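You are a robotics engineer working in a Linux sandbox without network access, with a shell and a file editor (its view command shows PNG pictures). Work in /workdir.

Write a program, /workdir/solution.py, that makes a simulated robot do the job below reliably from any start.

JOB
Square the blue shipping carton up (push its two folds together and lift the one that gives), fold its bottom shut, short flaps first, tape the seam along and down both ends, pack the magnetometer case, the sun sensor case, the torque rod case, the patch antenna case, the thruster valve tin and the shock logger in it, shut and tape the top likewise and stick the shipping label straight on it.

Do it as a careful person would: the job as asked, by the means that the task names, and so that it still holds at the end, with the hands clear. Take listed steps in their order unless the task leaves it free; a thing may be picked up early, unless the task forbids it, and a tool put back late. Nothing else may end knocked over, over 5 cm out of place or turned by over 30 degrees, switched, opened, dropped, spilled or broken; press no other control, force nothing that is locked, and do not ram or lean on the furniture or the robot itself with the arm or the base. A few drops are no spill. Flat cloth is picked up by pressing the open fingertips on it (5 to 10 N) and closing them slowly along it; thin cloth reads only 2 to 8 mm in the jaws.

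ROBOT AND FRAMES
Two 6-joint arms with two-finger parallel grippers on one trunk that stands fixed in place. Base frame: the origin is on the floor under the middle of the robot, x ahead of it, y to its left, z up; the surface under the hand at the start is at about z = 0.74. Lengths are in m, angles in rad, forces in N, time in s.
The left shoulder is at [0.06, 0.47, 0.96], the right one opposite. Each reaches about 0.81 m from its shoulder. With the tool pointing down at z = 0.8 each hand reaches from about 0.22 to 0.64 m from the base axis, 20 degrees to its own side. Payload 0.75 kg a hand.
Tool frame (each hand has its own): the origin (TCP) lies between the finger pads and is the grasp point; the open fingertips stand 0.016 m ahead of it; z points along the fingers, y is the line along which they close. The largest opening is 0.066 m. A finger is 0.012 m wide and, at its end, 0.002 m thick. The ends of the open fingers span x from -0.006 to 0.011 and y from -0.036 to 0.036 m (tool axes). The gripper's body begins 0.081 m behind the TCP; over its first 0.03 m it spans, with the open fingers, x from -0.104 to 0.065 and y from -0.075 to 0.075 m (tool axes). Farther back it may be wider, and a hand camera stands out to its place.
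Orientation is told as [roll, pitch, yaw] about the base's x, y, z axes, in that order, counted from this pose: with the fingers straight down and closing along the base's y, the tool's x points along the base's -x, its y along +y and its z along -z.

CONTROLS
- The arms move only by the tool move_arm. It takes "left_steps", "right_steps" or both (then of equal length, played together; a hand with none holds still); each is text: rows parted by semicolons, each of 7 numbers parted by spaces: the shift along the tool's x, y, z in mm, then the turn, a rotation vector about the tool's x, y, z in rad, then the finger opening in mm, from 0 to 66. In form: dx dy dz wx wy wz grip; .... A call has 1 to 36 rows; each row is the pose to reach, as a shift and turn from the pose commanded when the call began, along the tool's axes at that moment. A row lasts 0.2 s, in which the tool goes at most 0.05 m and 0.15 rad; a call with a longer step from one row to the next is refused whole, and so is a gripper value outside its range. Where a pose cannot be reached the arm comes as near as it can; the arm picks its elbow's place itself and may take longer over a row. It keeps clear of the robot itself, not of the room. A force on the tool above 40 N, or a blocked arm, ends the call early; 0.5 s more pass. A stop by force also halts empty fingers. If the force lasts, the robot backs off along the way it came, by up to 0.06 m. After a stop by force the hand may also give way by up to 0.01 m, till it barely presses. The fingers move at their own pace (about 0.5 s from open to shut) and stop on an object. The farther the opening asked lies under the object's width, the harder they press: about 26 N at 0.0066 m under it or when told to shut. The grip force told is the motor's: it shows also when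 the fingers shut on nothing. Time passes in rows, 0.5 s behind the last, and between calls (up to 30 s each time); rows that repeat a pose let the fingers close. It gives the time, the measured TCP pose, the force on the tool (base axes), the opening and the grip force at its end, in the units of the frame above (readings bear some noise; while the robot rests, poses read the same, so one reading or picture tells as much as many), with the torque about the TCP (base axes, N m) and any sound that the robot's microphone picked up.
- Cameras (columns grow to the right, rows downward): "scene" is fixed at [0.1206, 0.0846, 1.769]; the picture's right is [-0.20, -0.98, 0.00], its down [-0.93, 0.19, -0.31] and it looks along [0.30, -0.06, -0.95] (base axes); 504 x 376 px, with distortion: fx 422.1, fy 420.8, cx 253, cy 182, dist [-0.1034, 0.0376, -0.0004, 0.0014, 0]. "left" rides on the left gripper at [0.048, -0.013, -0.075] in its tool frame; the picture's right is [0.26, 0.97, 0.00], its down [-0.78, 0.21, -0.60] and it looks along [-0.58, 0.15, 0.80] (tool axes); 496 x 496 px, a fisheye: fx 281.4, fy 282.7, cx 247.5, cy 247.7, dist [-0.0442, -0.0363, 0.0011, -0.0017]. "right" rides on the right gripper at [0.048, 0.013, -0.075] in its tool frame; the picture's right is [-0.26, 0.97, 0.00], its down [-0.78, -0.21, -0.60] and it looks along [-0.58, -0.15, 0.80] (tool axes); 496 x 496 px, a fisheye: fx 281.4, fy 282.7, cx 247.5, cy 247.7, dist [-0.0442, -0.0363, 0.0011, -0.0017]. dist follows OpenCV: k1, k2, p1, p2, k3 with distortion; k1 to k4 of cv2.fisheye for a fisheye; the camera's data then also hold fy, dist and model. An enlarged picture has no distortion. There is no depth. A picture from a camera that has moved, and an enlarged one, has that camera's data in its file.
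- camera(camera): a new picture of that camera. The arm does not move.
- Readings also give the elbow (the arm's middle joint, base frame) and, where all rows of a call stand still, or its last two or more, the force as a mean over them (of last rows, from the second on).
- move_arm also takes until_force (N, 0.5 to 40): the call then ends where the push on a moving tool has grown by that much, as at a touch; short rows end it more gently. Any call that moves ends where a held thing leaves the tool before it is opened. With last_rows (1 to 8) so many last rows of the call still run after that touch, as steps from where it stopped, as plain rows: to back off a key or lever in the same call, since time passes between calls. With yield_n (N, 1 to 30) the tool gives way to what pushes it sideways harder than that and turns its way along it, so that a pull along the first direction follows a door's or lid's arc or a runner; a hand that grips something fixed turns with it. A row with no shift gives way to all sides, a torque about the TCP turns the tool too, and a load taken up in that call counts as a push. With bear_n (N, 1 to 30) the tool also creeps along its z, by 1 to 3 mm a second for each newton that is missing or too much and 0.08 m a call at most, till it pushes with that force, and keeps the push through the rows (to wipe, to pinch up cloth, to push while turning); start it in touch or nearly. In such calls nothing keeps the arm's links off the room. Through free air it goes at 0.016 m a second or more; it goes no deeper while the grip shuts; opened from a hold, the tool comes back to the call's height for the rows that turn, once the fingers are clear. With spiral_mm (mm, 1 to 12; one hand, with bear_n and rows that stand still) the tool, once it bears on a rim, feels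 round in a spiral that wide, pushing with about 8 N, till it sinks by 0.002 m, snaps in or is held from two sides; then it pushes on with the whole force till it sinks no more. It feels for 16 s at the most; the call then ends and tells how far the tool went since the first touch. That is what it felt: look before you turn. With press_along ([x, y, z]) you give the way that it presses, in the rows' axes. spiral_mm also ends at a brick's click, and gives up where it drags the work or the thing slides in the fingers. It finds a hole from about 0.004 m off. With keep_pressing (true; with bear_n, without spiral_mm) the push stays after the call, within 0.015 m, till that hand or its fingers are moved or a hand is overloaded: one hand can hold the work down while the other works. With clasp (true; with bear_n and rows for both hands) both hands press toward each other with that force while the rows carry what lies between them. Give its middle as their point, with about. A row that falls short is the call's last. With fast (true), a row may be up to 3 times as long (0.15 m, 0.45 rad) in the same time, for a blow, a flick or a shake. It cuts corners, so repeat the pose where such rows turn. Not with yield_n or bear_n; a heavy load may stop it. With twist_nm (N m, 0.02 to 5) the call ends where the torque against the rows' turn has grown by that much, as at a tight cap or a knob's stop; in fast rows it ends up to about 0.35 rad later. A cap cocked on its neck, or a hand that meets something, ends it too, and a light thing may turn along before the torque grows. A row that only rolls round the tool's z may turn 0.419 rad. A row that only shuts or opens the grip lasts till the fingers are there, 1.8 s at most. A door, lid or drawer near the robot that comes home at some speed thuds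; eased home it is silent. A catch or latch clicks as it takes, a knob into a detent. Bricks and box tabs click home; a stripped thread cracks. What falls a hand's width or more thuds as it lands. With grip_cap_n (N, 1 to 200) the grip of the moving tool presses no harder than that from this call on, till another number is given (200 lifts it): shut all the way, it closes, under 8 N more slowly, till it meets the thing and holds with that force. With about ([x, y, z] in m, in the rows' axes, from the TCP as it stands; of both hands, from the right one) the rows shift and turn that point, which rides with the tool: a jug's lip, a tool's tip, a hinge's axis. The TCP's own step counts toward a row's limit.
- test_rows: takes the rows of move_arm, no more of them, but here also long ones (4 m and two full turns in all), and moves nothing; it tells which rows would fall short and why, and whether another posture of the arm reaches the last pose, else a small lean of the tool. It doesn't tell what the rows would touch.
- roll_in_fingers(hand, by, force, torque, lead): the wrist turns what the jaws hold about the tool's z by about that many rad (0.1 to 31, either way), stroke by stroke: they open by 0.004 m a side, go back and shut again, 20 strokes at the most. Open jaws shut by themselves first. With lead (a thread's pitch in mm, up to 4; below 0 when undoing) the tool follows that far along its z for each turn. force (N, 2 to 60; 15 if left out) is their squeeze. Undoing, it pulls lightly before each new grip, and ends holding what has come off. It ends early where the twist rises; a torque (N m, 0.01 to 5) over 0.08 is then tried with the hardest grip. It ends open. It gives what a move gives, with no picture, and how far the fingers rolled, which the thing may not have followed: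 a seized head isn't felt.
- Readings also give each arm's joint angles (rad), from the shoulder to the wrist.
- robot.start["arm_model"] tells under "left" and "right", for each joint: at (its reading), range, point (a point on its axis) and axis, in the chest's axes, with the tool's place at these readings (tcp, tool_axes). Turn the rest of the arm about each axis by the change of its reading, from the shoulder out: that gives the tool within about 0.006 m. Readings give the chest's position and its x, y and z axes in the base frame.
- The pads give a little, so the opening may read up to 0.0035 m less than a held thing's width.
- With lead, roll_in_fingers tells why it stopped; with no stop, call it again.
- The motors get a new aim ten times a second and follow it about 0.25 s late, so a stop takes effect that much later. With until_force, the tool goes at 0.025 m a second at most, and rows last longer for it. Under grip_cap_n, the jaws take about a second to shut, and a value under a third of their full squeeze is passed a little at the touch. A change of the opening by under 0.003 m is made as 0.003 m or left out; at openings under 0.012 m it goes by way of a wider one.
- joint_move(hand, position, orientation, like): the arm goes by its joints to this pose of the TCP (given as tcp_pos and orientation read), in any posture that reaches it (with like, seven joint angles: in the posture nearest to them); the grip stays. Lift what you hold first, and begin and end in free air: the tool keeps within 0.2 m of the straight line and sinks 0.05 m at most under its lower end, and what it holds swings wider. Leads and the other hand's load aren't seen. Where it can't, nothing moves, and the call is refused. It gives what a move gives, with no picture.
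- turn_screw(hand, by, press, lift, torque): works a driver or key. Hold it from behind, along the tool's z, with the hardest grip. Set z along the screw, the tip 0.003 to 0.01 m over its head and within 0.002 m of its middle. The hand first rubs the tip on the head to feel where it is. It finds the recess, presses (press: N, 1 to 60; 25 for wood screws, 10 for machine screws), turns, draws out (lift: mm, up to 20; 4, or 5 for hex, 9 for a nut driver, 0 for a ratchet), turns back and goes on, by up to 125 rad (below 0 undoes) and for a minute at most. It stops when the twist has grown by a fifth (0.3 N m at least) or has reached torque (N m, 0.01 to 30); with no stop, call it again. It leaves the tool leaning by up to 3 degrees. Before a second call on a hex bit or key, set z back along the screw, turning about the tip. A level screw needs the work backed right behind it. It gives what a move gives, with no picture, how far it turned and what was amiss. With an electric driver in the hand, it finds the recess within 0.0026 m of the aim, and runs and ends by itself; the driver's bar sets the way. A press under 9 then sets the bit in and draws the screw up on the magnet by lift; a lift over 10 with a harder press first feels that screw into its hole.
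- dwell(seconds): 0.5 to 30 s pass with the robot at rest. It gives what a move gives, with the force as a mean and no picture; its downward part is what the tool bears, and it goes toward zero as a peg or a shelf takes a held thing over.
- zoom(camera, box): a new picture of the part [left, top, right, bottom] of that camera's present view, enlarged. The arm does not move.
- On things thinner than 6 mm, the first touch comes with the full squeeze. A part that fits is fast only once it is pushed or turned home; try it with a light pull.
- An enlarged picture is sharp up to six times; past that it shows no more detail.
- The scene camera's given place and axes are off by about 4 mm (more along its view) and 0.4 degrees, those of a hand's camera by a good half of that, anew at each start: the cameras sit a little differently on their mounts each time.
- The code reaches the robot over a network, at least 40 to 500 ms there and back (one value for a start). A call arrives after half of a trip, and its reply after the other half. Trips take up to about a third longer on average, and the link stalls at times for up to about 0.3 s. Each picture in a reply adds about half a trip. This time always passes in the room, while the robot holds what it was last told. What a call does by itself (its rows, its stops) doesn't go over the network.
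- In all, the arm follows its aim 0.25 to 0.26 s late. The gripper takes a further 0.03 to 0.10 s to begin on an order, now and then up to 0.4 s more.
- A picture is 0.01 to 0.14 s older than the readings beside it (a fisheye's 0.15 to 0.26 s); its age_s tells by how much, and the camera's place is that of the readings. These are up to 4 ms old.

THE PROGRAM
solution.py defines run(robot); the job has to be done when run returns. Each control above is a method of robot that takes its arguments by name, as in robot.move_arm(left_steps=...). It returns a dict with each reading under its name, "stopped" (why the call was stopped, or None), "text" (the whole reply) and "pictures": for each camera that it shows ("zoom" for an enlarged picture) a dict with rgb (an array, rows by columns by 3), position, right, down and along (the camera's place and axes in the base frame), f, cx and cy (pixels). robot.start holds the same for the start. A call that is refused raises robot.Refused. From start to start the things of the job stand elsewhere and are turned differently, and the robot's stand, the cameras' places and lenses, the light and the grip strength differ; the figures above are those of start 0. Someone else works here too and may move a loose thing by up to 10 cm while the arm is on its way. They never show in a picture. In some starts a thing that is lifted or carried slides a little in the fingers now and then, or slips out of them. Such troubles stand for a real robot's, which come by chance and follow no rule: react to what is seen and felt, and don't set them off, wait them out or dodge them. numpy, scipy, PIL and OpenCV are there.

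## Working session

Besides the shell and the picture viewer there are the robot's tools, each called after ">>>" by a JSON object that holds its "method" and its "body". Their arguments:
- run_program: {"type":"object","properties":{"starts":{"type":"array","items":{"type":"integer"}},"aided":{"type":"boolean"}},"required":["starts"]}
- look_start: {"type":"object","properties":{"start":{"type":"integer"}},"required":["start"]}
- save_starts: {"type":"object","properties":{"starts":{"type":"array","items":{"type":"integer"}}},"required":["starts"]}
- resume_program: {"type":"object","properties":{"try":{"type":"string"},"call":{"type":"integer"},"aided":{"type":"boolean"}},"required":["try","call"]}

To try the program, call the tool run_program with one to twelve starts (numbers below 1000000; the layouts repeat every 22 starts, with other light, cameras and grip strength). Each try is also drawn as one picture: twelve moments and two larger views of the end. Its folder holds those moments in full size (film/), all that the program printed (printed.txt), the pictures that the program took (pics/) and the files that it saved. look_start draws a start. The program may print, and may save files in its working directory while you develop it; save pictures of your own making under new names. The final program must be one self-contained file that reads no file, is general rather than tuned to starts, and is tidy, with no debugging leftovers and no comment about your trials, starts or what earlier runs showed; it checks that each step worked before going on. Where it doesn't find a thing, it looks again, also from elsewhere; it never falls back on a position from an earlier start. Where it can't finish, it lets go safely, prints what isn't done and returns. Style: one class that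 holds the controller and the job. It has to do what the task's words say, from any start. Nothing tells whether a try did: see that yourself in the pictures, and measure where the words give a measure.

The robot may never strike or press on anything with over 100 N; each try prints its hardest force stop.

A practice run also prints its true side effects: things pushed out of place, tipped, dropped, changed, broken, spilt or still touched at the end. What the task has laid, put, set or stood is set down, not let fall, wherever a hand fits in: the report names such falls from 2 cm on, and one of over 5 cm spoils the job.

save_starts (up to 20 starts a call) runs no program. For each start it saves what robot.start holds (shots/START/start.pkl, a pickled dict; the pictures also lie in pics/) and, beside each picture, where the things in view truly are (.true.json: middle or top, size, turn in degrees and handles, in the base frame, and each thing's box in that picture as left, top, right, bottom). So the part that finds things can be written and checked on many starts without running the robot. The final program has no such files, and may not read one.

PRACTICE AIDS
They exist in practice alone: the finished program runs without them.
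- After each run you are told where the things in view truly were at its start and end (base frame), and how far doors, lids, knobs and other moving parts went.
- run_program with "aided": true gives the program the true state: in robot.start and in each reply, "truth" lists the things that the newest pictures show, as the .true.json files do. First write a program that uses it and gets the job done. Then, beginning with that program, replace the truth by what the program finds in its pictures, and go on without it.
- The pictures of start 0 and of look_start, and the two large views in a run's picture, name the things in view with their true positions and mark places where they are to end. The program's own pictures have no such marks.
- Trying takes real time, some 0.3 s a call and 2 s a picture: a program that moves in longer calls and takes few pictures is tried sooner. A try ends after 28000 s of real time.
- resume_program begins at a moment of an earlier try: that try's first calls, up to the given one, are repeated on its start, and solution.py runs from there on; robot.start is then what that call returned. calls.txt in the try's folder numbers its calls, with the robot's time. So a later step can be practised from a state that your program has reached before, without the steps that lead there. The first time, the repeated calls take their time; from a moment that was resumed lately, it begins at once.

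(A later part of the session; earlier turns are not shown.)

```bash
cd /workdir/src; cat 65_tape.py
```

```text
    # ------------------------------------------------------------ taping

    def see_held(self, name, hand, camera, spread):
        """Measure how a thing sits in a hand, from which it may be off by a spread in the hand's axes."""
        T, before = self.at(hand), (self.state.copy(), self.doubt.copy())
        self.expect(name, T @ inverse(self.holds[name]))
        R, lever = T[:3, :3], self.where(name)[:3, 3] - backed(T, TIP)[:3, 3]
        effect = np.block([[R, np.cross(R.T, lever).T], [np.zeros((3, 3)), R]]) * spread
        self.doubt[PART[name], PART[name]] = effect @ effect.T
        self.held[hand] = []
        seen = self.see(name, camera, 0.012) or self.see(name, camera, 0.04)
        self.hold(hand, name, inverse(self.where(name)) @ self.at(hand))
        self.state, self.doubt = before
        return seen

    def slant(self):
        """By how many degrees the gun dips in a hand that points straight down."""
        return math.degrees(math.atan2(self.holds[GUN][0, 2], -self.holds[GUN][2, 2]))

    def on_nose(self, G, degrees):
        """The hand's pose with the gun in it tipped onto its nose, which draws back so as to take up no more room."""
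        G = G @ pose((-0.057 * math.sin(rad(degrees)), 0, 0))
        return turned(G, G[:3, 1] * rad(degrees), apply(G, NOSE)) @ self.holds[GUN]

    def tipping(self, G):
        """The hand's poses while the gun, loose between the pads, turns from lying flat to how it is held."""
        def poses(first):
            last = min(self.slant(), STEEP)
            return [backed(self.on_nose(G, degrees), TIP) for degrees in np.linspace(first, last, 7)]

        return [backed(pose(pads[:3, 3], hand[:3, :3]), -TIP) for pads, hand in zip(poses(0), poses(self.slant()))]

    def raising(self, G):
        """The hand's poses from there on until the gun hangs over its place: steeply, or it would slip round."""
        poses = [self.on_nose(G, degrees) for degrees in np.minimum(self.slant() + np.linspace(0, 16, 4), STEEP)]
        return poses + [shifted(poses[-1], UP * 0.03 - G[:3, 0] * 0.01)]

    def gun_spot(self, G):
        """The gun's pose, turned a little if the wrist's stop is in the way there, and joint angles over its handle."""
        def path(G):
            T = self.tipping(G)[0]
            return {RIGHT: [backed(T, 0.09), T, self.raising(G)[-1]]}

        choices = [turned(G, UP * rad(turn), (G @ GUN_GRASP)[:3, 3]) for turn in (0, 4, -4, 8, -8, 12, -12, 16, -16)]
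        G, q = self.easiest("reach the tape gun", choices, path, GUN, "table", opening=0.04, most=0.4, laden=False)
        return G, q[RIGHT]

    def swing(self, goal):
        """Take the hand to a pose, turning the hanging gun round in free air near the right shoulder."""
        start = self.aim(RIGHT)
        first, last = [azimuth(T[:3, 1]) + SQUARE for T in (start, goal)]

        def path(choice):
            place, pitch, way = choice
            hands = [upright(place, yaw) @ pitched(pitch) @ pose(R=GUN_HOLD[:3, :3])
                     for yaw in first + np.linspace(0, way * (way * (last - first) % (2 * math.pi)), 7)]
            near, far = [shifted(blend(end, T, 0.3), UP * 0.5 * (place[2] - end[2, 3]))
                         for end, T in ((start, hands[0]), (goal, hands[-1]))]
            return [near, *hands, far, goal]

        places = (0.38, -0.47, 1.01), (0.33, -0.5, 1.01), (0.4, -0.56, 1.01), (0.36, -0.45, 1.1)
        gap, best = self.room(RIGHT), (0, None)
        for choice in itertools.product(places, (72, 62), (1, -1)):
            ease = rehearse(RIGHT, [start, *path(choice)], gap, self.posture(RIGHT), best[0])[0]
            best = (ease * 1.05, choice) if ease > best[0] else best
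        if best[0]:
            self.move({RIGHT: path(best[1])}, 0.1)
        else:
            self.travel(RIGHT, goal, near=self.posture(RIGHT), speed=0.1)

    def topple_gun(self):
        """Tip the gun, which a fall has left standing on its roll, over with the fingertips pressed on its top."""
        G = self.where(GUN)
        back, top = unit(G[:3, 2] * (1, 1, 0)), apply(G, ROLL) + UP * 0.053

        def path(choice):
            turn, tilt, sign = choice
            out = rot(UP * rad(turn)) @ unit((top - SHOULDER[RIGHT]) * (1, 1, 0))
            stations = (-0.012, 0.06), (-0.012, 0.012), (-0.012, 0), (-0.072, -0.012), (-0.06, 0.06)
            return {RIGHT: [pointing(top + back * by + UP * up, out, tilt, x=out * sign) for by, up in stations]}

        choices = [(turn, tilt, sign) for tilt in (0, 20, 40) for turn in (0, 40, -40) for sign in (-1, 1)]
        choice, q = self.easiest("lay the tape gun flat", choices, path, GUN, opening=0, most=0.6)
        self.travel(RIGHT, q[RIGHT], 0)
        _, above, first, last, away = path(choice)[RIGHT]
        self.move({RIGHT: [above, *[self.pressing(RIGHT, H, -UP * 4) for H in (first, last)], away]}, 0.03)
        self.expect(GUN, shifted(G, -back * 0.07))
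        self.fallen.add(GUN)
        self.park(RIGHT)
        self.check_place(GUN)
        if abs(self.where(GUN)[2, 2]) < 0.5:
            raise Failed("the tape gun doesn't lie flat")

    def grasp_handle(self, T, hold):
        """Shut the right hand on the gun's handle at a pose; hold is how the gun is going to sit in it."""
        self.move({RIGHT: T}, 0.06)
        self.set_grip({RIGHT: 0})
        if abs(self.gap(RIGHT) - 0.022) > 0.004:
            raise Failed("the tape gun's handle isn't between the fingers")
        self.hold(RIGHT, GUN, hold)

    def bear_gun(self):
        """Make up for the gun's weight from now on."""
        self.load[RIGHT] = 0.3, apply(inverse(self.holds[GUN]), (0.02, -0.005, -0.005))

    def fetch_gun(self):
        """Lay the gun in its place, right side up: hung by the end of its handle, it can be laid to either side."""
        def path(choice):
            G, (sign, tilt, roll) = self.where(GUN), choice
            end, nose = apply(G, HANDLE_END), unit(G[:3, 0] * (1, 1, 0))
            out = (end - SHOULDER[RIGHT]) * (1, 1, 0)
            top = end + UP * 0.27 + unit(out) * (np.clip(np.linalg.norm(out), 0.27, 0.42) - np.linalg.norm(out))
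            low, half, high = [backed(pointing(p, nose, tilt * share, y=G[:3, 1] * sign) @ rolled(roll * share), -TIP)
                               for p, share in ((end, 1), (end + UP * 0.13 + nose * 0.04, 0.5), (top, 0))]
            return {RIGHT: [backed(low, 0.09), low, half, high]}

        def plan():
            choices = [(sign, tilt, roll) for roll in (0, 15, -15) for sign in (1, -1)
                       for tilt in (0, 20, -15, 40, -30)]
            chosen[:] = self.easiest("take the tape gun up", choices, path, GUN, "table", opening=0.044, most=0.5)
            return {RIGHT: (chosen[1][RIGHT], 0.044)}

        if abs(self.where(GUN)[2, 2]) < 0.5:
            self.topple_gun()
        chosen = []
        self.approach(GUN, plan)
        _, low, *up = path(chosen[0])[RIGHT]
        self.grasp_handle(low, backed(pointing(HANDLE_END, vec(1, 0, 0), DANGLING, y=(0, chosen[0][0], 0)), -TIP))
        self.move({RIGHT: up}, 0.05)
        self.bear_gun()
        self.put_gun_back()

    def take_gun(self):
        """Take the gun by its handle and tip it onto its nose, so that it hangs from the hand at a slant."""
        self.check_place(GUN)
        if self.gun_place is not None and self.has_moved(GUN, self.gun_place, 0.12) or self.where(GUN)[2, 2] < 0.5:
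            self.fetch_gun()
        self.holds[GUN] = GUN_HOLD
        self.approach(GUN, lambda: {RIGHT: (self.gun_spot(self.where(GUN))[1], 0.04)})
        self.gun_place = self.where(GUN) if self.gun_place is None else self.gun_place
        G = self.gun_spot(self.where(GUN))[0]
        self.grasp_handle(self.tipping(G)[0], GUN_HOLD)
        self.set_grip({RIGHT: 0}, grip_cap_n=10)
        self.move({RIGHT: self.tipping(G)}, 0.05, rest=2)
        self.set_grip({RIGHT: 0}, grip_cap_n=200)
        self.move({RIGHT: self.raising(G)[:-1]}, 0.05)
        self.bear_gun()
        self.move({RIGHT: self.raising(G)[-1]}, 0.05)
        self.see_gun()
        self.swing(self.stroke(self.where(CARTON))[0])

    def see_gun(self):
        """Measure how the gun sits in the hand, in which it may have slid or turned."""
        return self.see_held(GUN, RIGHT, RIGHT, vec(0.005, 0.001, 0.005, 0.03, 0.1, 0.03))

    def lift_gun(self):
        """Take the gun from wherever it is at the carton to where the stroke begins."""
        T = self.where(CARTON)
        along, across, height = apply(inverse(T) @ self.at(RIGHT) @ inverse(self.holds[GUN]), ROLLER)
        if abs(across) < 0.05:
            self.roll((along, max(height - TOP, 0.04), along * 200), (-0.165, 0.045, -10), speed=0.06)

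    def return_gun(self):
        """See to it that the gun lies where it was first taken from, also after a fall."""
        def astray():
            return GUN in self.fallen or np.greater(apart(self.gun_place, self.where(GUN)), (0.04, rad(25))).any()

        if self.holding[RIGHT]:
            self.put_gun_back()
        if astray():
            self.check_place(GUN)
            self.fetch_gun()
        if astray():
            raise Failed("the tape gun isn't in its place")

    def put_gun_back(self):
        """Set the held gun on its nose at its place, let it turn in the fingers till it lies flat, and let go."""
        G = self.gun_spot(self.gun_place)[0]
        self.swing(self.raising(G)[-1])
        self.see_gun()
        self.move({RIGHT: self.raising(G)[-2::-1]}, 0.04)
        if self.slant() < STEEP:
            self.set_grip({RIGHT: 0}, grip_cap_n=10)
        self.load[RIGHT] = NO_LOAD
        self.move({RIGHT: self.tipping(G)[::-1]}, 0.05, rest=2)
        self.let_go(RIGHT, 0.04)
        self.move({RIGHT: backed(self.aim(RIGHT), 0.09)})
        self.expect(GUN, G)
        self.holds[GUN] = GUN_HOLD
        self.park(RIGHT)
        self.check_place(GUN)

    def rolling(self, T, *points):
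        """The hand's poses for the gun's roller to be at points (along the seam, over the top, lean of the gun)."""
        guns = [facing((along, 0, TOP + height), (0, 1, 0), x=(-math.sin(rad(lean)), 0, -math.cos(rad(lean))))
                for along, height, lean in points]
        return [T @ gun @ pose(-ROLLER) @ self.holds[GUN] for gun in guns]

    def stroke(self, T):
        """The outline of the whole taping stroke, for planning."""
        return self.rolling(T, (-0.165, 0.03, -15), (-0.152, -0.045, -48), (-0.135, 0.012, -48), (-0.11, 0.03, -5),
                            (0, 0.012, 5), (0.126, 0.012, 28), (0.155, 0, 68), (0.135, -0.055, 68), (0.16, 0.07, 40))

    def seam_search(self, T):
        """The choices, their paths and the opening with which the left hand may hold the carton beside its seam."""
        return ([(along, turn) for turn in (10, 30, 50) for along in (0, 0.04)],
                lambda choice: {LEFT: [shifted(self.straddle(T), UP * 0.04), self.beside_seam(T, choice)]}, 0.04)

    def ease_of_taping(self, T, most=0.9):
        """How easy it is to fold the long flaps, take the gun and tape, with the carton at a pose."""
        at_gun = placed(inverse(self.where(GUN) @ GUN_GRASP) @ T, self.hull())
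        most = min(most, clearance(np.vstack([finger_balls(0.04), PALM]), at_gun) / 0.035)
        return self.ease_of(([0], lambda _: {RIGHT: self.stroke(T)}, 0.02), self.long_flap_search(LEFT, T),
                            self.seam_search(T), self.long_flap_search(RIGHT, T), most=most)

    def roll(self, *points, speed=0.025):
        """Lead the gun's roller through points. Tells whether tape was heard to come off the roll."""
        def reachable(along, height, lean):
            leans = lean * np.linspace(1, 0.6, 11)
            poses = self.rolling(self.where(CARTON), *[(along, height, less) for less in leans])
            return next((T for T in poses if spare_reach(RIGHT, T) > 0.012), poses[-1])

        self.heard.clear()
        if not self.move({RIGHT: [reachable(*point) for point in points]}, speed, rest=1):
            raise Failed("the tape gun was stopped")
        return "rip" in self.heard

    def press_roller(self, point, inward):
        """Step the roller from a point in the air into the card, until it trails its aim or pries the fingers open.

        Gives the point that is then aimed at.
        """
        def trails(aim):
            self.roll(aim)
            G = inverse(self.where(CARTON)) @ self.at(RIGHT) @ inverse(self.holds[GUN])
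            return vec((aim[:2] - (apply(G, ROLLER) - UP * TOP)[::2]) @ inward[:2], self.gap(RIGHT))

        self.roll(point, speed=0.04)
        self.see_gun()
        free = trails(point + inward * 0.006)
        for depth in np.arange(0.02, 0.052, 0.003):
            if (trails(point + inward * depth) - free > (0.009, 0.0004)).any():
                return point + inward * depth
        raise Failed("the tape gun doesn't meet the carton")

    def tape_stretch(self, point, inward, firmer, onward):
        """Set the roller on and roll it onward, again and harder if no tape is heard. Gives the aim at the end."""
        for aim in self.press_roller(point, inward) + np.outer(firmer + vec(0, 0.003, 0.006, 0.009), inward):
            if self.roll(aim, aim + onward, speed=0.02):
                return aim + onward
        raise Failed("the tape doesn't stick")

    def tape_wall(self, side, first, last, leans):
        """Tape an end wall from one height to another. The squarer the gun stands, the less it pries the fingers."""
        def path(lean):
            return {RIGHT: self.rolling(self.where(CARTON), (side * 0.155, first, lean), (side * 0.135, -0.058, lean))}

        try:
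            lean = self.easiest("", leans, path, CARTON, least=0.39, most=0.4)[0]
        except Failed:
            lean = leans[-1]
        return self.tape_stretch(vec(side * 0.155, first, lean), vec(-side, 0, 0), 0.004, vec(0, last - first, 0))

    def hold_beside_seam(self):
        """Take the left hand off the seam, and hold the carton down with it beside that."""
        T = self.where(CARTON)
        choice, q = self.easiest("hold the carton", *self.seam_search(T)[:2], CARTON, opening=0.04)
        H = self.beside_seam(T, choice)
        if self.at(LEFT)[2, 3] > H[2, 3] + 0.04:
            self.travel(LEFT, q[LEFT])
        self.move({LEFT: [shifted(self.straddle(T), UP * 0.04), (shifted(H, UP * 0.04), 0.04)]}, 0.1)
        self.move({LEFT: self.pressing(LEFT, H, -UP * 11)}, 0.04)

    def roll_off_top(self, height):
        """Roll along the rest of the seam and round its left end."""
        self.roll((0.06, height, 12), (0.126, height + 0.002, 28), (0.138, height + 0.016, 35), (0.157, 0.028, 50))

    def tear_off(self):
        """Draw the gun away, which parts the tape, and clear the top. Tells whether all of the seam is seen taped.

        The left hand looks at what the right arm hides from the scene camera.
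        """
        self.roll((0.16, 0.07, 40), speed=0.06)
        self.move({LEFT: shifted(self.at(LEFT), UP * 0.06 - self.where(CARTON)[:3, 1] * 0.04)})
        self.park(LEFT)
        self.roll((0.05, 0.05, 20), (-0.165, 0.045, -10), speed=0.08)
        self.see_carton([90] * 4, (48, 90, 48, 90))
        seam = apply(self.where(CARTON), [(u, 0, TOP) for u in np.linspace(-0.11, 0.11, 12)])
        unseen = seam[self.looks_like(TAPE, seam) < 0.5]
        if len(unseen) and self.look_from_above(LEFT, unseen.mean(0), 0.16, (0.5, 0)):
            unseen = unseen[self.looks_like(TAPE, unseen, LEFT) < 0.5]
            self.park(LEFT)
        return not len(unseen)

    def lay_tape(self):
        """Roll the tape up the right end wall, along the seam and down the left end wall."""
        landing, down = vec(-0.108, 0.034, -5), vec(0, -1, 0)
        along = self.tape_wall(-1, -0.042, 0.002, (-60, -56, -52, -48))[0]
        self.roll((along, 0.004, -45), (along, 0.03, -35), (-0.108, 0.034, -12))
        height = self.tape_stretch(landing, down, 0.006, vec(0.078, 0, 5))[1]
        self.hold_beside_seam()
        self.roll_off_top(height)
        along, height, _ = self.tape_wall(1, -0.005, -0.048, (82, 78, 74, 70, 66))
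        self.roll((along, height, 60), (0.155, height, 50))
        for firmer in (0.007, 0.01, None):
            if self.tear_off():
                return
            if firmer:
                self.hold_beside_seam()
                aim = self.press_roller(landing, down) + down * firmer
                self.roll(aim)
                self.roll_off_top(aim[1])
        raise Failed("the tape has a gap")
```

```bash
cd /workdir; awk '/\[270\] fit/{p=1} p' runs/152_start180/log.txt | cut -c1-170 | grep -v "^  \[.*fit carton scene 0\.[0-6]" | sed 's/ | l \[0.15[^|]*//' | head -90; cd runs/152_start180; ls film
```

```text
  [270] fit carton left 0.94 [ 0.333 -0.107  0.876] 155.2 [92. 90. 90. 93. 90.] [ 0.   0.3 -0.2  0.5  0.3  1.2]
  [272] fit carton right 0.95 [ 0.333 -0.108  0.876] 155.2 [92. 91. 90. 93. 90.] [ 0.9 -0.2 -0.1 -1.  -1.  -4.4]
[273] t=723 mv | l [ 0.32  -0.061  0.93 ] e[ 1 -3 16] F[-1  7 14] g0.0/25 | r [ 0.29 -0.13  0.93] e[2 2 9] F[-2 -4 17] g0.0/26
[274] t=726 mv | l [ 0.326 -0.061  0.93 ] e[ 8 -3 16] F[ 3 -1 10] g0.0/26 | r [ 0.378 -0.168  0.932] e[-1  4  7] F[5 4 5] g0.0/26
[275] t=731 mv | l [ 0.292 -0.077  0.931] e[18 -4 39] F[ 5  8 17] g65.1 | r [ 0.378 -0.169  0.932] e[-1  3  7] F[1 1 4] g0.0/26
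[276] t=733 mv | l [ 0.29  -0.078  0.931] e[16 -5 39] F[ 4  6 16] g65.1 | r [ 0.361 -0.207  1.012] e[ 0 -1  1] F[-1  0 -4] g0.0/26
  [278] fit carton scene 0.81 [ 0.342 -0.093  0.876] 170.3 [93. 90. 90. 90. 90.] 
  [279] fit tape scene 0.78 [ 0.464 -0.367  0.769] -8.3  
  easiest reach the tape gun T {'r': (0.68, [0.3, 0.2, 2.0, 0.0, 0.9, -2.7])}
  [282] fit tape right 0.77 [ 0.464 -0.365  0.769] -8.6  [ 0.8 -0.2  0.1 -1.  -0.9 -4.4]
[283] t=750 mv | l [ 0.289 -0.079  0.931] e[15 -7 39] F[ 5  1 19] g65.1 | r [ 0.416 -0.376  0.759] e[ 0 -1  0] F[1 1 2] g40.2
[286] t=758 mv | l [ 0.289 -0.079  0.931] e[15 -7 39] F[ 5  1 19] g65.1 | r [ 0.466 -0.384  0.89 ] e[-1 -1 -3] F[-7  0 -4] g21.8/11
[288] t=764 mv | l [ 0.289 -0.08   0.932] e[15 -7 39] F[ 5  0 19] g65.1 | r [ 0.505 -0.389  0.915] e[1 0 2] F[-8  0 -2] g21.8/32
[289] t=765 mv | l [ 0.289 -0.08   0.932] e[15 -7 39] F[ 5  1 19] g65.1 | r [ 0.495 -0.387  0.944] e[1 0 1] F[ 0  0 -8] g21.8/33
  [291] fit tape right 0.76 [ 0.525 -0.374  0.91 ] -10.2  [ 0.8 -0.2  0.1 -1.  -0.8 -4.4]
  easiest reach the tape gun T {'r': (0.7, [0.3, 0.2, 2.0, 0.0, 0.9, -2.7])}
Mishap: there is no clear way for the right hand.
[292] t=770 mv | l [ 0.283 -0.077  0.999] e[ 1 -1 -2] F[ 1  1 -4] g65.5 | r [ 0.496 -0.387  0.946] e[2 1 3] F[ 2  1 -7] g21.8/32
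[294] t=780 mv| r [ 0.5   -0.385  1.021] e[0 1 0] F[-11  -2  -8] g21.8/32
[296] t=791 mv| r [ 0.482 -0.386  0.945] e[0 0 0] F[ 1  0 -2] g21.8/32
  [298] fit tape right 0.78 [ 0.512 -0.373  0.908] -8.7  [ 0.8 -0.2  0.1 -1.  -0.9 -4.4]
[299] t=797 mv| r [ 0.459 -0.383  0.889] e[ 2 -1  2] F[ 7  1 -4] g21.8/32
[301] t=804 mv| r [ 0.415 -0.376  0.761] e[-2  0  4] F[-3 -1 14] g21.8/10
[303] t=807 mv| r [ 0.417 -0.378  0.848] e[1 0 1] F[ 0  1 -4] g39.8
  easiest reach the tape gun T {'r': (0.68, [0.2, 0.2, 2.0, 0.0, 0.9, -2.8])}
  [305] fit tape scene 0.77 [ 0.465 -0.367  0.769] -8.0  
  [306] fit carton scene 0.93 [ 0.342 -0.094  0.876] 170.5 [92. 90. 90. 90. 90.] 
  easiest fold the long flaps 25 {'l': (0.99, [-1.0, 0.1, 1.9, -0.3, 0.4, -0.8])}
  easiest fold the long flaps 0 {'r': (0.99, [0.5, -0.3, 2.3, 0.7, 0.9, 0.3])}
  [310] fit carton left 0.95 [ 0.342 -0.095  0.876] 170.7 [92. 90. 90. 90. 90.] [ 0.1  0.3 -0.3  0.4  0.3  1.1]
  [312] fit carton right 0.96 [ 0.342 -0.094  0.876] 170.6 [92. 91. 90. 90. 90.] [ 0.8 -0.1  0.  -1.1 -0.7 -4.4]
[313] t=833 mv | l [ 0.316 -0.051  0.931] e[ 0 -3 16] F[-6 10 11] g0.0/17 | r [ 0.306 -0.127  0.929] e[2 2 8] F[ 1 -2 15] g0.0/26
[314] t=836 mv | l [ 0.325 -0.051  0.931] e[ 8 -2 16] F[2 1 9] g0.0/18 | r [ 0.401 -0.139  0.93 ] e[-2  5  7] F[3 6 4] g0.0/26
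[315] t=841 mv | l [ 0.3   -0.076  0.932] e[22  0 39] F[ 5 10 16] g65.5 | r [ 0.401 -0.14   0.93 ] e[-2  3  7] F[3 2 3] g0.0/26
[316] t=842 mv | l [ 0.298 -0.077  0.933] e[21 -1 40] F[ 4  8 18] g65.5 | r [ 0.395 -0.18   1.011] e[0 0 0] F[-1  0 -3] g0.0/26
  [319] fit carton scene 0.72 [ 0.35  -0.079  0.876] -174.3 [92. 90. 90. 89. 90.] 
  [324] fit tape scene 0.77 [ 0.464 -0.367  0.769] -8.0  
  easiest reach the tape gun T {'r': (0.66, [0.3, 0.2, 2.0, 0.0, 0.9, -2.7])}
  [327] fit tape right 0.75 [ 0.464 -0.365  0.769] -8.4  [ 0.8 -0.1  0.  -1.  -0.9 -4.4]
[328] t=863 mv | l [ 0.297 -0.078  0.933] e[19 -3 40] F[ 5  4 20] g65.5 | r [ 0.415 -0.377  0.758] e[-1 -1 -1] F[1 0 3] g40.2
[331] t=871 mv | l [ 0.297 -0.079  0.933] e[19 -3 40] F[ 4  3 20] g65.5 | r [ 0.465 -0.384  0.889] e[-1 -1 -3] F[-6  0 -4] g21.8/10
[333] t=876 mv | l [ 0.296 -0.079  0.933] e[19 -3 40] F[ 4  2 20] g65.5 | r [ 0.504 -0.389  0.915] e[1 0 2] F[-9  0 -1] g21.8/32
[334] t=878 mv | l [ 0.296 -0.079  0.933] e[19 -3 40] F[ 5  2 20] g65.5 | r [ 0.495 -0.387  0.944] e[2 0 1] F[-1  0 -8] g21.8/32
  [336] fit tape right 0.80 [ 0.526 -0.374  0.91 ] -9.4  [ 0.8 -0.2  0.1 -1.  -0.8 -4.4]
  easiest reach the tape gun T {'r': (0.69, [0.3, 0.2, 2.0, 0.0, 0.9, -2.7])}
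Mishap: there is no clear way for the right hand.
 truth None 
checkpoint s5 call 336
NOT DONE shut and tape its bottom
[337] t=883 mv | l [ 0.289 -0.078  1.   ] e[ 0  0 -2] F[ 0  2 -4] g65.9 | r [ 0.496 -0.387  0.947] e[2 1 3] F[ 1 -1 -7] g21.8/33
[339] t=893 mv| r [ 0.5   -0.387  1.021] e[1 0 0] F[-10  -1  -8] g21.8/32
[341] t=903 mv| r [ 0.481 -0.385  0.945] e[2 1 0] F[ 2  0 -1] g21.8/33
  [343] fit tape right 0.81 [ 0.513 -0.372  0.908] -9.1  [ 0.8 -0.1  0.  -1.  -0.9 -4.4]
[344] t=910 mv| r [ 0.456 -0.383  0.889] e[1 0 1] F[ 8  2 -4] g21.8/33
[346] t=916 mv| r [ 0.413 -0.377  0.76 ] e[-2  0  3] F[-3 -1 12] g21.8/11
[348] t=920 mv| r [ 0.416 -0.377  0.847] e[1 0 0] F[-1  0 -5] g39.8
  easiest reach the tape gun T {'r': (0.68, [0.3, 0.2, 2.0, 0.0, 0.9, -2.8])}
  [350] fit tape scene 0.78 [ 0.464 -0.367  0.769] -8.1  
 truth None 
[350] t=927 end| r [ 0.15  -0.613  1.044] e[-1 -2  1] F[ 2 -3  2] g39.8
00_0s.png
01_26s.png
02_66s.png
03_105s.png
04_155s.png
05_198s.png
06_294s.png
07_368s.png
08_518s.png
09_642s.png
10_836s.png
11_927s.png
```

```bash
cd /workdir/src; cat 60_flaps.py
```

```text
    # ------------------------------------------------------------ folding the flaps

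    def flaps(self):
        """The upper flaps' angles in degrees: long, short, long, short."""
        return np.degrees(self.state[PART[FOLDS]][1:])

    def at_short_flap(self, hand, T, angle, lean, out=0.0):
        """The inner finger of an open hand on the short flap on its side, and the way in which that flap gives."""
        inward = T[:3, 0] * (-1 if hand == LEFT else 1)
        along, onward = [inward * math.sin(a) + UP * math.cos(a) for a in (rad(angle), rad(angle + 90))]
        tip = T[:3, 3] - inward * (LENGTH + CARD) / 2 + UP * HINGE[1] + along * 0.05 - onward * (0.003 + out)
        H = pointing(tip, inward, np.interp(angle, (0, 70), (42, 33)), y=T[:3, 0])
        H = H @ pose((0, 0.03 if hand == LEFT else -0.03, 0), rot((0, rad(lean), 0)))
        return H, onward

    def short_flap_path(self, hand, T, lean):
        return ([self.at_short_flap(hand, T, 0, lean, 0.035)[0]]
                + [self.at_short_flap(hand, T, angle, lean)[0] for angle in (0, 45, 90, 140)])

    def fold_short_flaps(self):
        """Push both short flaps in together, and hold them far past shut until they stay shut."""
        leans = {}

        def plan():
            goals = {}
            for hand in HANDS:
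                leans[hand], q = self.easiest("fold the short flaps", (0, -12, 12, -24),
                                              lambda lean: {hand: self.short_flap_path(hand, self.where(CARTON), lean)},
                                              CARTON, opening=0.06)
                goals[hand] = q[hand], 0.06
            return goals

        def push(angles, share, out=0.0, speed=0.06):
            paths = {hand: [] for hand in HANDS}
            for hand, angle in itertools.product(HANDS, angles):
                H, onward = self.at_short_flap(hand, self.where(CARTON), angle, leans[hand], out)
                paths[hand].append(self.pressing(hand, H, onward * share * np.interp(angle, (0, 120, 136), (0, 5, 9))))
            return self.move(paths, speed)

        for seconds in (15, 30, 30):
            self.approach(CARTON, plan)
            if push(range(0, 137, 8), 1):
                self.call("dwell", seconds=seconds)
            push(range(128, 70, -12), 0.3)
            out = self.where(CARTON)[:3, 0] * 0.012
            self.move({hand: [shifted(self.at(hand), out * side + UP * up) for up in (0.006, 0.09)]
                       for hand, side in SIDES}, 0.08)
            self.forget(FOLDS, value=np.radians((90, 0, 85, 0, 85)))
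            self.park(*HANDS)
            self.see_carton((0, 85, 0, 85), (0, 55, 0, 55), (0, 0, 0, 0))
            if self.flaps()[1::2].min() > 76:
                return
        raise Failed("the short flaps don't stay shut")

    def at_long_flap(self, hand, T, angle, lean, out=0.0, along=0.03):
        """Shut fingers on the long flap that is the hand's own, and the way in which that flap gives."""
        inward = vec(0, 1 if hand == LEFT else -1, 0)
        radial, onward = [inward * math.sin(a) + UP * math.cos(a) for a in (rad(angle), rad(angle + 90))]
        tip = (vec(along, 0, HINGE[0]) - inward * (WIDTH + CARD) / 2 + radial * np.interp(angle, (0, 90), (0.065, 0.05))
               - onward * (0.004 + out))
        H = pointing(tip, inward, np.interp(angle, (0, 90), (40, 30)), x=(1, 0, 0)) @ pitched(-lean)
        return T @ H, T[:3, :3] @ onward

    def straddle(self, T):
        """The left hand with a finger on each long flap, near their left ends."""
        return T @ pointing(vec(0.06, 0, TOP + 0.003), vec(-1, 0, 0), 40, x=(1, 0, 0))

    def beside_seam(self, T, choice):
        """The left hand on its own long flap, out of the tape gun's way."""
        along, turn = choice
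        toward = heading(SQUARE + rad(turn))
        return T @ pointing(vec(along, -0.062, TOP + 0.003), toward, 40, x=toward)

    def long_flap_search(self, hand, T):
        """The choices, their paths and the opening with which a hand may fold its long flap."""
        def path(lean):
            poses = [self.at_long_flap(hand, T, *at)[0] for at in ((0, lean, 0.035), (45, lean), (90, lean))]
            return {hand: poses + [self.straddle(T) if hand == LEFT else shifted(poses[-1], -0.1 * T[:3, 0])]}

        return (25, 15, 35) if hand == LEFT else (0, -15, 15), path, 0

    def fold_long_flaps(self):
        """Fold both long flaps together, and leave the left hand holding them down."""
        leans = {}

        def plan():
            goals = {}
            for hand in HANDS:
                choices, path, _ = self.long_flap_search(hand, self.where(CARTON))
                leans[hand], q = self.easiest("fold the long flaps", choices, path, CARTON, opening=0)
                goals[hand] = q[hand], 0
            return goals

        def pushing(hand, angle, force, along=0.03):
            H, onward = self.at_long_flap(hand, T, angle, leans[hand], along=along)
            return self.pressing(hand, H, onward * force)

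        self.approach(CARTON, plan)
        T = self.where(CARTON)
        folding = {hand: [pushing(hand, angle, angle / 15) for angle in range(0, 91, 6)] for hand in HANDS}
        if not self.move(folding, 0.06):
            raise Failed("the long flaps don't fold")
        self.move({RIGHT: [pushing(RIGHT, 90, 4, along) for along in (-0.076, -0.07)]}, 0.05)
        first, turning = self.at_long_flap(LEFT, T, 90, leans[LEFT])[0], []
        for t in np.linspace(0.1, 1, 10):
            H = blend(first, self.straddle(T), t)
            H = shifted(H, UP * OPEN / 2 * t * abs(H[2, 1]))
            turning.append((self.pressing(LEFT, H, -UP * (6 + 10 * t)), OPEN * t))
        self.move({LEFT: turning}, 0.05)
        self.move({RIGHT: shifted(self.at(RIGHT), UP * 0.08 + T[:3, 1] * 0.04)})
        self.forget(FOLDS, STANDING, np.radians([90] * 5))
        self.park(RIGHT)
        self.see_carton([90] * 4, (48, 90, 48, 90))
        if self.flaps()[::2].min() < 80:
            raise Failed("the long flaps aren't shut")
```

```bash
cd /workdir/src; cat 55_carry.py
```

```text
    # ------------------------------------------------------------ moving the carton

    def hull(self):
        """The box round the square carton with its upper flaps straight, in its own frame."""
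        points = corners(carton_boxes(SQUARE, np.zeros(4), self.lower_flaps)).reshape(-1, 3)
        return box((points.min(0) + points.max(0)) / 2, np.ptp(points, axis=0))

    def resting(self, T, lift=0.0):
        """A pose of the carton, raised or lowered until its lowest point is so high over the table."""
        return shifted(T, UP * (TABLE + lift - corners(placed(T, self.hull()))[..., 2].min()))

    def spots(self, places, *rolls):
        """The carton's poses at places (x, y, yaw), with x counted from as near to the robot as the table allows."""
        near = max(self.edge + 0.085, 0.35)
        return [self.resting(upright((near + x, y, 0), rad(yaw)) @ rolled(roll))
                for x, y, yaw in places for roll in rolls or [0]]

    def rated(self, spots, then=lambda T, most: most):
        """The spots that are clear of other things, each with how easy then(T, most) finds the next steps there."""
        others = balls_round(self.surroundings(CARTON, "table", "platform"))
        rooms = [(T, min(0.9, clearance(others, placed(T, self.hull())) / 0.025)) for T in spots]
        return [(T, then(T, room)) for T, room in rooms if room > 0]

    def see_carton(self, *flaps):
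        """Measure where the squared carton is; its upper flaps are as they were, or at one of these sets of angles."""
        T = self.resting(self.where(CARTON))
        self.see_guesses([(T, (90, *angles)) for angles in flaps or [self.flaps()]])

    def upper_side(self, T):
        """Which side of the taped carton is seen to be up near a pose: -1 its bottom, 0 a printed wall, 1 its open top.

        Its outline is much the same in all three cases.
        """
        middle = upright((*placed(T, self.hull())[0, 0, :2], TABLE + 0.18), azimuth(T[:3, 0]))
        top = apply(middle, level_grid((-0.09, -0.066), (0.09, 0.066), 0.003, 0))
        view = self.view(SCENE, top, 0.15)
        tape, letters = [sample(likeness(name, view), project(view, top)).mean() for name in (TAPE, LABEL)]
        return -1 if tape > 0.15 else 0 if letters > 0.03 else 1

    def clasps(self, side, *poses):
        """Ways to lay the fingers' ends, which alone hold by friction, on a short wall: high up at all these poses."""
        middle = sum(T[2, :3] * (0.875 - T[2, 3]) for T in poses).clip((0, -0.045, -0.03), (0, 0.045, 0.03))
        return [facing(middle + (side * (LENGTH / 2 + CARD), 0, 0), (-side, 0, 0), y=(0, sign, 0)) @ pitched(pitch)
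                for pitch in (8, 0, -8) for sign in (1, -1)]

    def ease_of_clasping(self, T, most=0.9):
        return self.ease_of(*[(self.clasps(side, T), lambda H, hand=hand: {hand: [backed(T @ H, 0.035), T @ H]}, CLASP)
                              for hand, side in SIDES], most=most)

    def stand_up(self, *then):
        """Lift the carton by its short walls and roll it, a quarter at a time, till the flaps to be folded point up."""
        wanted = 0.4
        for _ in range(8):
            T = self.where(CARTON)
            if T[2, 2] > 0.5:
                return
            self.look_round()
            upside_down, hard_to_clasp = T[2, 2] < -0.5, self.ease_of_clasping(T) < wanted
            wanted = wanted - 0.15 if hard_to_clasp else 0.4
            if hard_to_clasp and upside_down:
                self.slide_shut()
            elif hard_to_clasp:
                self.slide_lying()
            else:
                spots = (self.rated(self.spots(ACROSS, 90, -90), self.ease_of_clasping) if upside_down
                         else self.rated(self.spots(ACROSS), *then))
                self.carry(spots, self.clasps, CLASP, CLASP, lift=0.04, squeeze=10)
        raise Failed("the carton doesn't get turned over")

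    def slide(self, spots, *how):
        """Slide the carton to the best of some rated spots, or half of the way if the hands can't follow it there."""
        return self.carry(spots + [(blend(self.where(CARTON), T, 0.5), 0.7 * ease) for T, ease in spots], *how)

    def slide_lying(self):
        """Nudge the carton on its side to where both hands can clasp it."""
        def grasps(side, start, _):
            up = start[2, :3]
            tip, way = vec(side * (LENGTH / 2 + CARD + 0.005), 0, 0) + up * 0.03, -side * vec(1, 0, 0)
            hands = [facing(tip, way * math.sin(rad(tilt)) - up * math.cos(rad(tilt)), y=(0, 0, sign))
                     for tilt in (55, 42, 68, 30) for sign in (1, -1)]
            return [turned(H, way * swivel, tip) for swivel in (0, 0.6, -0.6) for H in hands]

        T = self.where(CARTON)
        off = wrap(SQUARE - azimuth(T[:3, 0]))
        spots = [shifted(turned(T, UP * turn, T[:3, 3]), heading(SQUARE - off + turn / 2) * by)
                 for by in (0, 0.04, -0.04, 0.08, -0.08, 0.12, -0.12)
                 for turn in (off, off / 2, 0, off + 0.12, off - 0.12)]
        self.slide(self.rated(spots, self.ease_of_clasping), grasps, CLASP, CLASP)

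    def slide_shut(self):
        """Slide the carton, taped side up, to where both hands can clasp it; each goes astride a corner."""
        def grasps(side, *_):
            out = side * unit((1, 1, 0))
            tip = side * vec(LENGTH / 2 + CARD, WIDTH / 2 + CARD, 0) + out * (0.005 - CLASP / 2) - UP * 0.02
            return [facing(tip, UP * math.cos(rad(tilt)) - out * math.sin(rad(tilt)), y=np.cross(UP, out) * sign)
                    for tilt in (55, 40) for sign in (-1, 1)]

        self.slide(self.rated(self.spots(ACROSS, 180), self.ease_of_clasping), grasps, CLASP, CLASP)

    def slide_open(self, places, ease):
        """Slide the carton by its two standing long flaps to the one of some places where it is easiest to go on."""
        def grasps(side, *_):
            over_short_flap = ((0.08, 40), (0.09, 60)) if self.flaps()[1::2].min() > 76 else ()
            across, height = -side * (WIDTH + CARD) / 2, HINGE[0] + FLAP - 0.035
            return [pointing(vec(side * along, across, height), vec(-side, 0, 0), tilt, y=(0, sign, 0))
                    for along, tilt in ((0.06, 20), (0.06, 0), *over_short_flap, (0, 0)) for sign in (1, -1)]

        self.look_round()
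        spots = self.rated(self.spots(places), ease)
        for _ in range(4):
            if 0.6 * self.slide(spots, grasps, 0.04, 0, 0.003) < ease(self.where(CARTON)):
                return
        raise Failed("the carton doesn't get to where it is needed")

    def carry(self, spots, grasps, wide, narrow, lift=0.0, squeeze=0):
        """Take the carton in both hands to the best of some rated spots. Gives that one's rating.

        grasps(side, start, goal) gives a hand's choices; the fingers come at a wide opening and hold at a narrow one.
        """
        others = balls_round(self.surroundings(CARTON, "table", "platform"))
        way = {}

        def course(goal):
            start = self.resting(self.where(CARTON))
            between = [self.resting(blend(start, goal, t), lift) for t in np.linspace(0, 1, 9)]
            return [start, *between, self.resting(goal, min(lift, 0.006)), goal]

        def path(grasp, steps):
            poses = [T @ grasp for T in steps[:1] + steps[1:-2:2] + steps[-1:]]
            return [backed(poses[0], back), *poses, backed(poses[-1], back)]

        def plan():
            best = 0
            for goal, rating in spots:
                if rating <= 1.1 * best:
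                    continue
                steps, tried = course(goal), {}
                ease = min(rating, *[0.2 + clearance(others, placed(T, self.hull())) / 0.02 for T in steps[3:]])
                try:
                    for hand, side in SIDES:
                        tried[hand] = self.easiest("hold the carton", grasps(side, steps[0], goal),
                                                   lambda grasp: {hand: path(grasp, steps)}, CARTON,
                                                   opening=wide, least=1.1 * best, most=ease)
                        ease = self.ease
                except Failed:
                    continue
                best = ease
                way.update(tried, goal=goal, rating=rating)
            if not best:
                raise Failed("there is no way to move the carton")
            return {hand: (way[hand][1][hand], wide) for hand in HANDS}

        def holding(poses):
            return {hand: [self.pressing(hand, T @ way[hand][0], -side * squeeze * T[:3, 0]) for T in poses]
                    for hand, side in SIDES}

        def beside(T, *gaps):
            return {hand: [backed(T @ way[hand][0], gap) for gap in gaps] for hand in HANDS}

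        back = 0.035 if narrow else 0.06
        self.approach(CARTON, plan)
        steps = course(way["goal"])
        self.move(beside(steps[0], 0.008), 0.06)
        self.move(holding(steps[:1]), 0.025)
        self.set_grip(dict.fromkeys(HANDS, narrow))
        if self.move(holding(steps[1:-1]), 0.08):
            self.move(holding(steps[-1:]), 0.02, rest=1)
        else:
            self.move({hand: shifted(self.aim(hand), -UP * lift) for hand in HANDS}, 0.03)
        self.set_grip(dict.fromkeys(HANDS, wide))
        self.move({hand: [backed(self.at(hand), gap) for gap in (0.003, back)] for hand in HANDS}, 0.05)
        self.expect(CARTON, steps[-1])
        self.park(*HANDS)
        between = [blend(steps[0], steps[-1], t) for t in (0.7, 0.3)]
        poses = steps[-1], steps[0], *[resting_on(T, end) for T in between for end in (steps[-1], steps[0])]
        if squeeze and self.lower_flaps:
            up = self.upper_side(steps[-1])
            poses = [T for T in poses if round(T[2, 2]) == up] or poses
        self.see_guesses([(T, (90, *self.flaps())) for T in poses])
        return way["rating"]
```

```bash
cd /workdir; awk '/== 14 /{p=1} p' runs/152_start227/log.txt | cut -c1-170 | grep -v "fit [a-z]* scene 0\.[0-6]\|fit \(magn\|sun\|torq\|patch\|thru\|shock\)" | sed 's/ | l \[0.15[^|]*//; s/ mv | / /' | head -75
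```

```text
== 14 shut and tape the top
  [461] fit carton scene 0.72 [0.352 0.039 0.792] 91.7 [87.  4.  0. -0.  3.] 
  [461] fit carton scene 0.74 [0.353 0.038 0.792] 90.7 [87.  4. 88. -0. 88.] 
  [461] fit carton scene 0.72 [0.352 0.039 0.792] 91.7 [87.  4.  0. -0.  3.] 
  [462] fit tape scene 0.70 [ 0.443 -0.353  0.769] 30.7  
  easiest hold the carton T {'l': (0.99, [-0.6, 0.4, 1.4, -0.3, 1.2, 1.0])}
  easiest hold the carton T {'r': (0.99, [1.0, 0.2, 1.7, 0.2, 1.0, -0.6])}
  [466] fit carton left 0.65 [0.35  0.04  0.792] 91.5 [87.  5. 88.  0. 88.] [ 0.8 -0.3  0.4 -1.4 -3.8  2.6]
  [468] fit carton right 0.70 [0.348 0.04  0.792] 91.1 [88.  4. 88.  0. 88.] [-1.7 -0.1 -0.1  4.5 -2.8  0.8]
[469] t=1149 l [0.434 0.105 0.901] e[0 1 0] F[2 0 3] g40.1 | r [ 0.263 -0.025  0.902] e[1 0 1] F[0 1 2] g39.8
[470] t=1150 l [0.434 0.101 0.893] e[0 0 0] F[0 1 2] g40.1 | r [ 0.263 -0.023  0.893] e[0 0 0] F[1 1 3] g39.8
[472] t=1156 l [0.35  0.005 0.895] e[-1 -1 -2] F[-3  5 -3] g2.6/21 | r [ 0.349 -0.206  0.895] e[ 0  0 -1] F[-5 -3 -2] g2.6/21
[473] t=1157 l [0.35  0.004 0.894] e[ 0 -1  1] F[ 0  1 10] g2.6/21 | r [ 0.35  -0.206  0.894] e[1 0 1] F[ 2  1 12] g2.7/21
[475] t=1160 l [0.333 0.015 0.949] e[ 0 -2  1] F[ 0 -1 -3] g39.4 | r [ 0.365 -0.218  0.951] e[-1  1  1] F[ 0  0 -4] g39.8
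  [478] fit carton scene 0.74 [ 0.348 -0.101  0.792] 144.9 [88. -0. 88.  2. 88.] 
  [478] fit carton scene 0.77 [ 0.348 -0.101  0.792] 144.7 [89. -1. 88.  2. 88.] 
  [478] fit carton scene 0.77 [ 0.348 -0.101  0.792] 144.7 [89. -1. 88.  2. 88.] 
  easiest fold the long flaps 25 {'l': (0.99, [-0.7, 0.5, 1.6, -1.0, 0.7, 0.4])}
  easiest fold the long flaps -15 {'r': (0.99, [0.7, -0.2, 2.5, 1.1, 0.5, 0.3])}
  [482] fit carton left 0.98 [ 0.349 -0.101  0.792] 144.6 [88. -1. 88.  2. 88.] [ 0.7 -0.2  0.5 -1.3 -3.8  2.6]
  [484] fit carton right 0.97 [ 0.347 -0.101  0.792] 144.4 [88. -1. 88.  2. 88.] [-1.7 -0.2 -0.2  4.8 -2.3  1. ]
[485] t=1193 l [ 0.347 -0.057  0.851] e[ 7 -8 19] F[ 2 -4  8] g0.0/16 | r [ 0.302 -0.111  0.848] e[4 6 9] F[0 1 7] g0.0/16
[486] t=1196 l [ 0.347 -0.056  0.847] e[ 7 -7 15] F[ 2 -1  7] g0.0/16 | r [ 0.378 -0.169  0.848] e[-2  5  6] F[2 5 4] g0.0/17
[487] t=1200 l [ 0.31  -0.055  0.836] e[17 -5 25] F[ 5  7 16] g60.0 | r [ 0.379 -0.171  0.849] e[0 3 8] F[3 1 0] g0.0/17
[488] t=1202 l [ 0.31  -0.055  0.835] e[17 -5 24] F[ 5  6 16] g60.4 | r [ 0.355 -0.203  0.928] e[-1  1  0] F[ 4  3 -1] g0.0/16
  [490] fit carton scene 0.78 [ 0.367 -0.12   0.792] 156.0 [88. 90. 90. 90. 89.] 
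  [491] fit tape scene 0.70 [ 0.443 -0.352  0.769] 30.6  
  easiest reach the tape gun T {'r': (0.46, [0.2, 0.2, 2.0, -0.0, 0.9, 2.8])}
  [494] fit tape right 0.80 [ 0.442 -0.353  0.769] 30.5  [-1.7 -0.  -0.1  4.7 -2.5  0.9]
[495] t=1215 l [ 0.31  -0.055  0.834] e[17 -4 23] F[ 5  6 15] g61.4 | r [ 0.411 -0.392  0.76 ] e[-1  0  0] F[2 0 2] g39.9
[498] t=1224 l [ 0.31  -0.055  0.833] e[17 -4 23] F[ 5  6 16] g61.5 | r [ 0.456 -0.366  0.892] e[ 0  0 -1] F[-6 -2 -4] g21.9/11
[500] t=1229 l [ 0.31  -0.055  0.833] e[17 -4 22] F[ 5  5 16] g61.9 | r [ 0.489 -0.345  0.916] e[0 1 2] F[-8 -2 -2] g21.8/21
[501] t=1231 l [ 0.31  -0.055  0.833] e[17 -4 22] F[ 4  6 16] g61.9 | r [ 0.481 -0.351  0.944] e[1 0 1] F[ 0  1 -8] g21.8/21
  [503] fit tape right 0.42 [ 0.494 -0.325  0.911] 26.8  [-1.7 -0.1 -0.   4.6 -2.4  0.8]
  [505] fit tape right 0.73 [ 0.498 -0.323  0.912] 26.7  [-1.7 -0.1 -0.   4.7 -2.4  0.8]
[508] t=1252 l [ 0.31  -0.055  0.832] e[16 -4 22] F[ 6  4 16] g62.2 | r [ 0.594 -0.211  1.045] e[ 1 -1  1] F[-10  -2  -8] g21.8/20
[509] t=1258 l [ 0.31  -0.055  0.832] e[16 -4 21] F[ 4  5 15] g62.2 | r [ 0.624 -0.224  0.946] e[ 1 -1  0] F[-10   0  -5] g21.8/21
  [511] fit tape right 0.78 [ 0.615 -0.232  0.899] 157.8  [-1.8  0.  -0.1  4.6 -2.5  0.9]
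[512] t=1261 l [ 0.31  -0.055  0.832] e[16 -4 21] F[ 4  5 16] g62.2 | r [ 0.624 -0.224  0.945] e[2 0 4] F[-2 -1 -2] g21.8/21
[513] t=1262 l [ 0.31  -0.055  0.832] e[16 -4 21] F[ 6  4 15] g62.2 | r [ 0.62  -0.222  0.934] e[ 1 -1  2] F[-3  0 -4] g21.8/21
[514] t=1264 l [ 0.31  -0.055  0.832] e[16 -4 21] F[ 5  4 14] g62.4 | r [ 0.621 -0.223  0.929] e[ 1 -2  1] F[-8 -1 -4] g21.8/21
[515] t=1266 l [ 0.31  -0.055  0.832] e[16 -4 21] F[ 6  4 15] g62.4 | r [ 0.617 -0.222  0.925] e[ 1 -1 -2] F[13  2 -6] g21.8/20
[516] t=1267 l [ 0.31  -0.055  0.832] e[16 -4 21] F[ 5  4 15] g62.4 | r [ 0.618 -0.221  0.923] e[0 0 0] F[-13  -1  -4] g21.8/20
[517] t=1268 l [ 0.31  -0.055  0.832] e[16 -4 21] F[ 5  4 15] g62.4 | r [ 0.616 -0.221  0.921] e[ 1 -2 -2] F[15  2 -5] g21.8/21
[518] t=1270 l [ 0.31  -0.055  0.832] e[16 -4 21] F[ 5  3 15] g62.4 | r [ 0.617 -0.221  0.918] e[ 1 -1  0] F[-9  0 -5] g21.8/21
[519] t=1272 l [ 0.31  -0.055  0.832] e[16 -4 21] F[ 5  4 15] g62.4 | r [ 0.614 -0.22   0.916] e[ 1 -1 -2] F[16  1 -5] g21.8/21
[520] t=1273 l [ 0.31  -0.055  0.832] e[16 -4 21] F[ 5  4 15] g62.4 | r [ 0.611 -0.218  0.916] e[ 1  0 -2] F[15  2 -6] g21.8/21
[521] t=1274 l [ 0.31  -0.055  0.832] e[16 -4 21] F[ 5  5 15] g62.4 | r [ 0.612 -0.218  0.912] e[ 1  0 -1] F[-13  -1  -3] g21.8/21
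[522] t=1276 l [ 0.31  -0.055  0.832] e[16 -4 21] F[ 5  3 16] g62.6 | r [ 0.609 -0.218  0.91 ] e[ 1 -2 -3] F[15  1 -6] g21.8/21
[523] t=1277 l [ 0.31  -0.055  0.832] e[16 -4 21] F[ 5  4 16] g62.6 | r [ 0.61  -0.218  0.908] e[1 0 0] F[-9 -1 -3] g21.8/20
Mishap: the tape gun doesn't meet the carton.
[524] t=1280 l [ 0.302 -0.053  0.903] e[-1 -2  1] F[ 0  1 -3] g65.8 | r [ 0.61  -0.218  0.907] e[ 1 -1  0] F[-7 -2 -3] g21.8/21
  easiest reach the tape gun T {'r': (0.46, [0.2, 0.2, 2.0, -0.0, 0.9, 2.8])}
[526] t=1290 l [0.149 0.608 1.043] e[-2 -3  0] F[2 2 1] g65.8 | r [ 0.613 -0.229  0.956] e[  1   0 -17] F[ 4  1 -7] g21.8/21
[527] t=1297 l [0.148 0.607 1.042] e[-3 -4 -1] F[2 2 1] g65.8 | r [ 0.583 -0.205  1.069] e[ 3 -1  3] F[ 7  2 -4] g21.8/20
[529] t=1312 l [0.148 0.607 1.042] e[-3 -4 -1] F[1 1 0] g65.8 | r [ 0.468 -0.358  0.946] e[ 1 -1  1] F[-5 -3 -5] g21.8/21
  [531] fit tape right 0.74 [ 0.487 -0.328  0.912] 29.0  [-1.8 -0.  -0.1  4.6 -2.5  0.9]
[532] t=1319 l [0.147 0.606 1.042] e[-3 -5 -1] F[1 1 0] g65.8 | r [ 0.447 -0.371  0.889] e[1 0 1] F[ 7  2 -5] g21.8/20
[534] t=1326 l [0.147 0.606 1.042] e[-3 -5 -1] F[1 1 0] g65.8 | r [ 0.411 -0.39   0.758] e[0 1 5] F[-8 -2 15] g22.1/11
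[536] t=1329 l [0.147 0.606 1.042] e[-3 -5 -1] F[0 1 1] g65.8 | r [ 0.412 -0.393  0.843] e[0 0 1] F[ 0  0 -4] g39.9
  easiest reach the tape gun T {'r': (0.51, [0.2, 0.2, 2.0, 0.0, 0.9, 2.8])}
  [538] fit tape scene 0.71 [ 0.445 -0.352  0.769] 30.2  
  easiest fold the long flaps 25 {'l': (0.99, [-0.9, 0.2, 2.0, -1.1, 0.4, 0.3])}
  easiest fold the long flaps 0 {'r': (0.99, [0.9, -0.4, 2.6, 0.8, 0.3, 0.6])}
  [559] fit carton left 0.59 [ 0.312 -0.091  0.793] 157.2 [87. 90. 90. 85. 89.] [ 0.7  0.4  0.9 -0.9 -3.8  2.9]
  [561] fit carton right 0.45 [ 0.31  -0.093  0.793] 157.2 [88. 90. 90. 84. 89.] [-1.7 -0.1 -0.4  4.7 -2.7  0.9]
[562] t=1365 l [ 0.296 -0.044  0.839] e[ 1 -5  6] F[-2  5  4] g0.0/16 | r [ 0.269 -0.114  0.845] e[3 4 6] F[ 1 -2  5] g0.0/16
[563] t=1368 l [ 0.296 -0.045  0.838] e[ 1 -5  5] F[-1  4  3] g0.0/17 | r [ 0.36  -0.15   0.846] e[0 4 5] F[4 5 2] g0.0/16
[564] t=1373 l [ 0.267 -0.054  0.831] e[14 -1 17] F[ 4  9 11] g62.2 | r [ 0.359 -0.152  0.846] e[0 2 4] F[2 2 0] g0.0/16
[565] t=1375 l [ 0.267 -0.054  0.831] e[14 -1 17] F[ 3 10 11] g62.4 | r [ 0.345 -0.188  0.927] e[1 1 1] F[-1  1 -4] g0.0/17
  [567] fit carton scene 0.75 [ 0.334 -0.116  0.792] 161.9 [90. 90. 90. 90. 90.] 
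  [567] fit carton scene 0.74 [ 0.337 -0.117  0.792] 161.9 [92. 47. 90. 39. 90.] 
  [568] fit tape scene 0.70 [ 0.445 -0.352  0.769] 30.3  
  easiest reach the tape gun T {'r': (0.45, [0.2, 0.2, 2.0, 0.0, 0.9, 2.8])}
  [571] fit tape right 0.81 [ 0.444 -0.352  0.769] 30.0  [-1.7 -0.  -0.1  4.7 -2.5  0.9]
```

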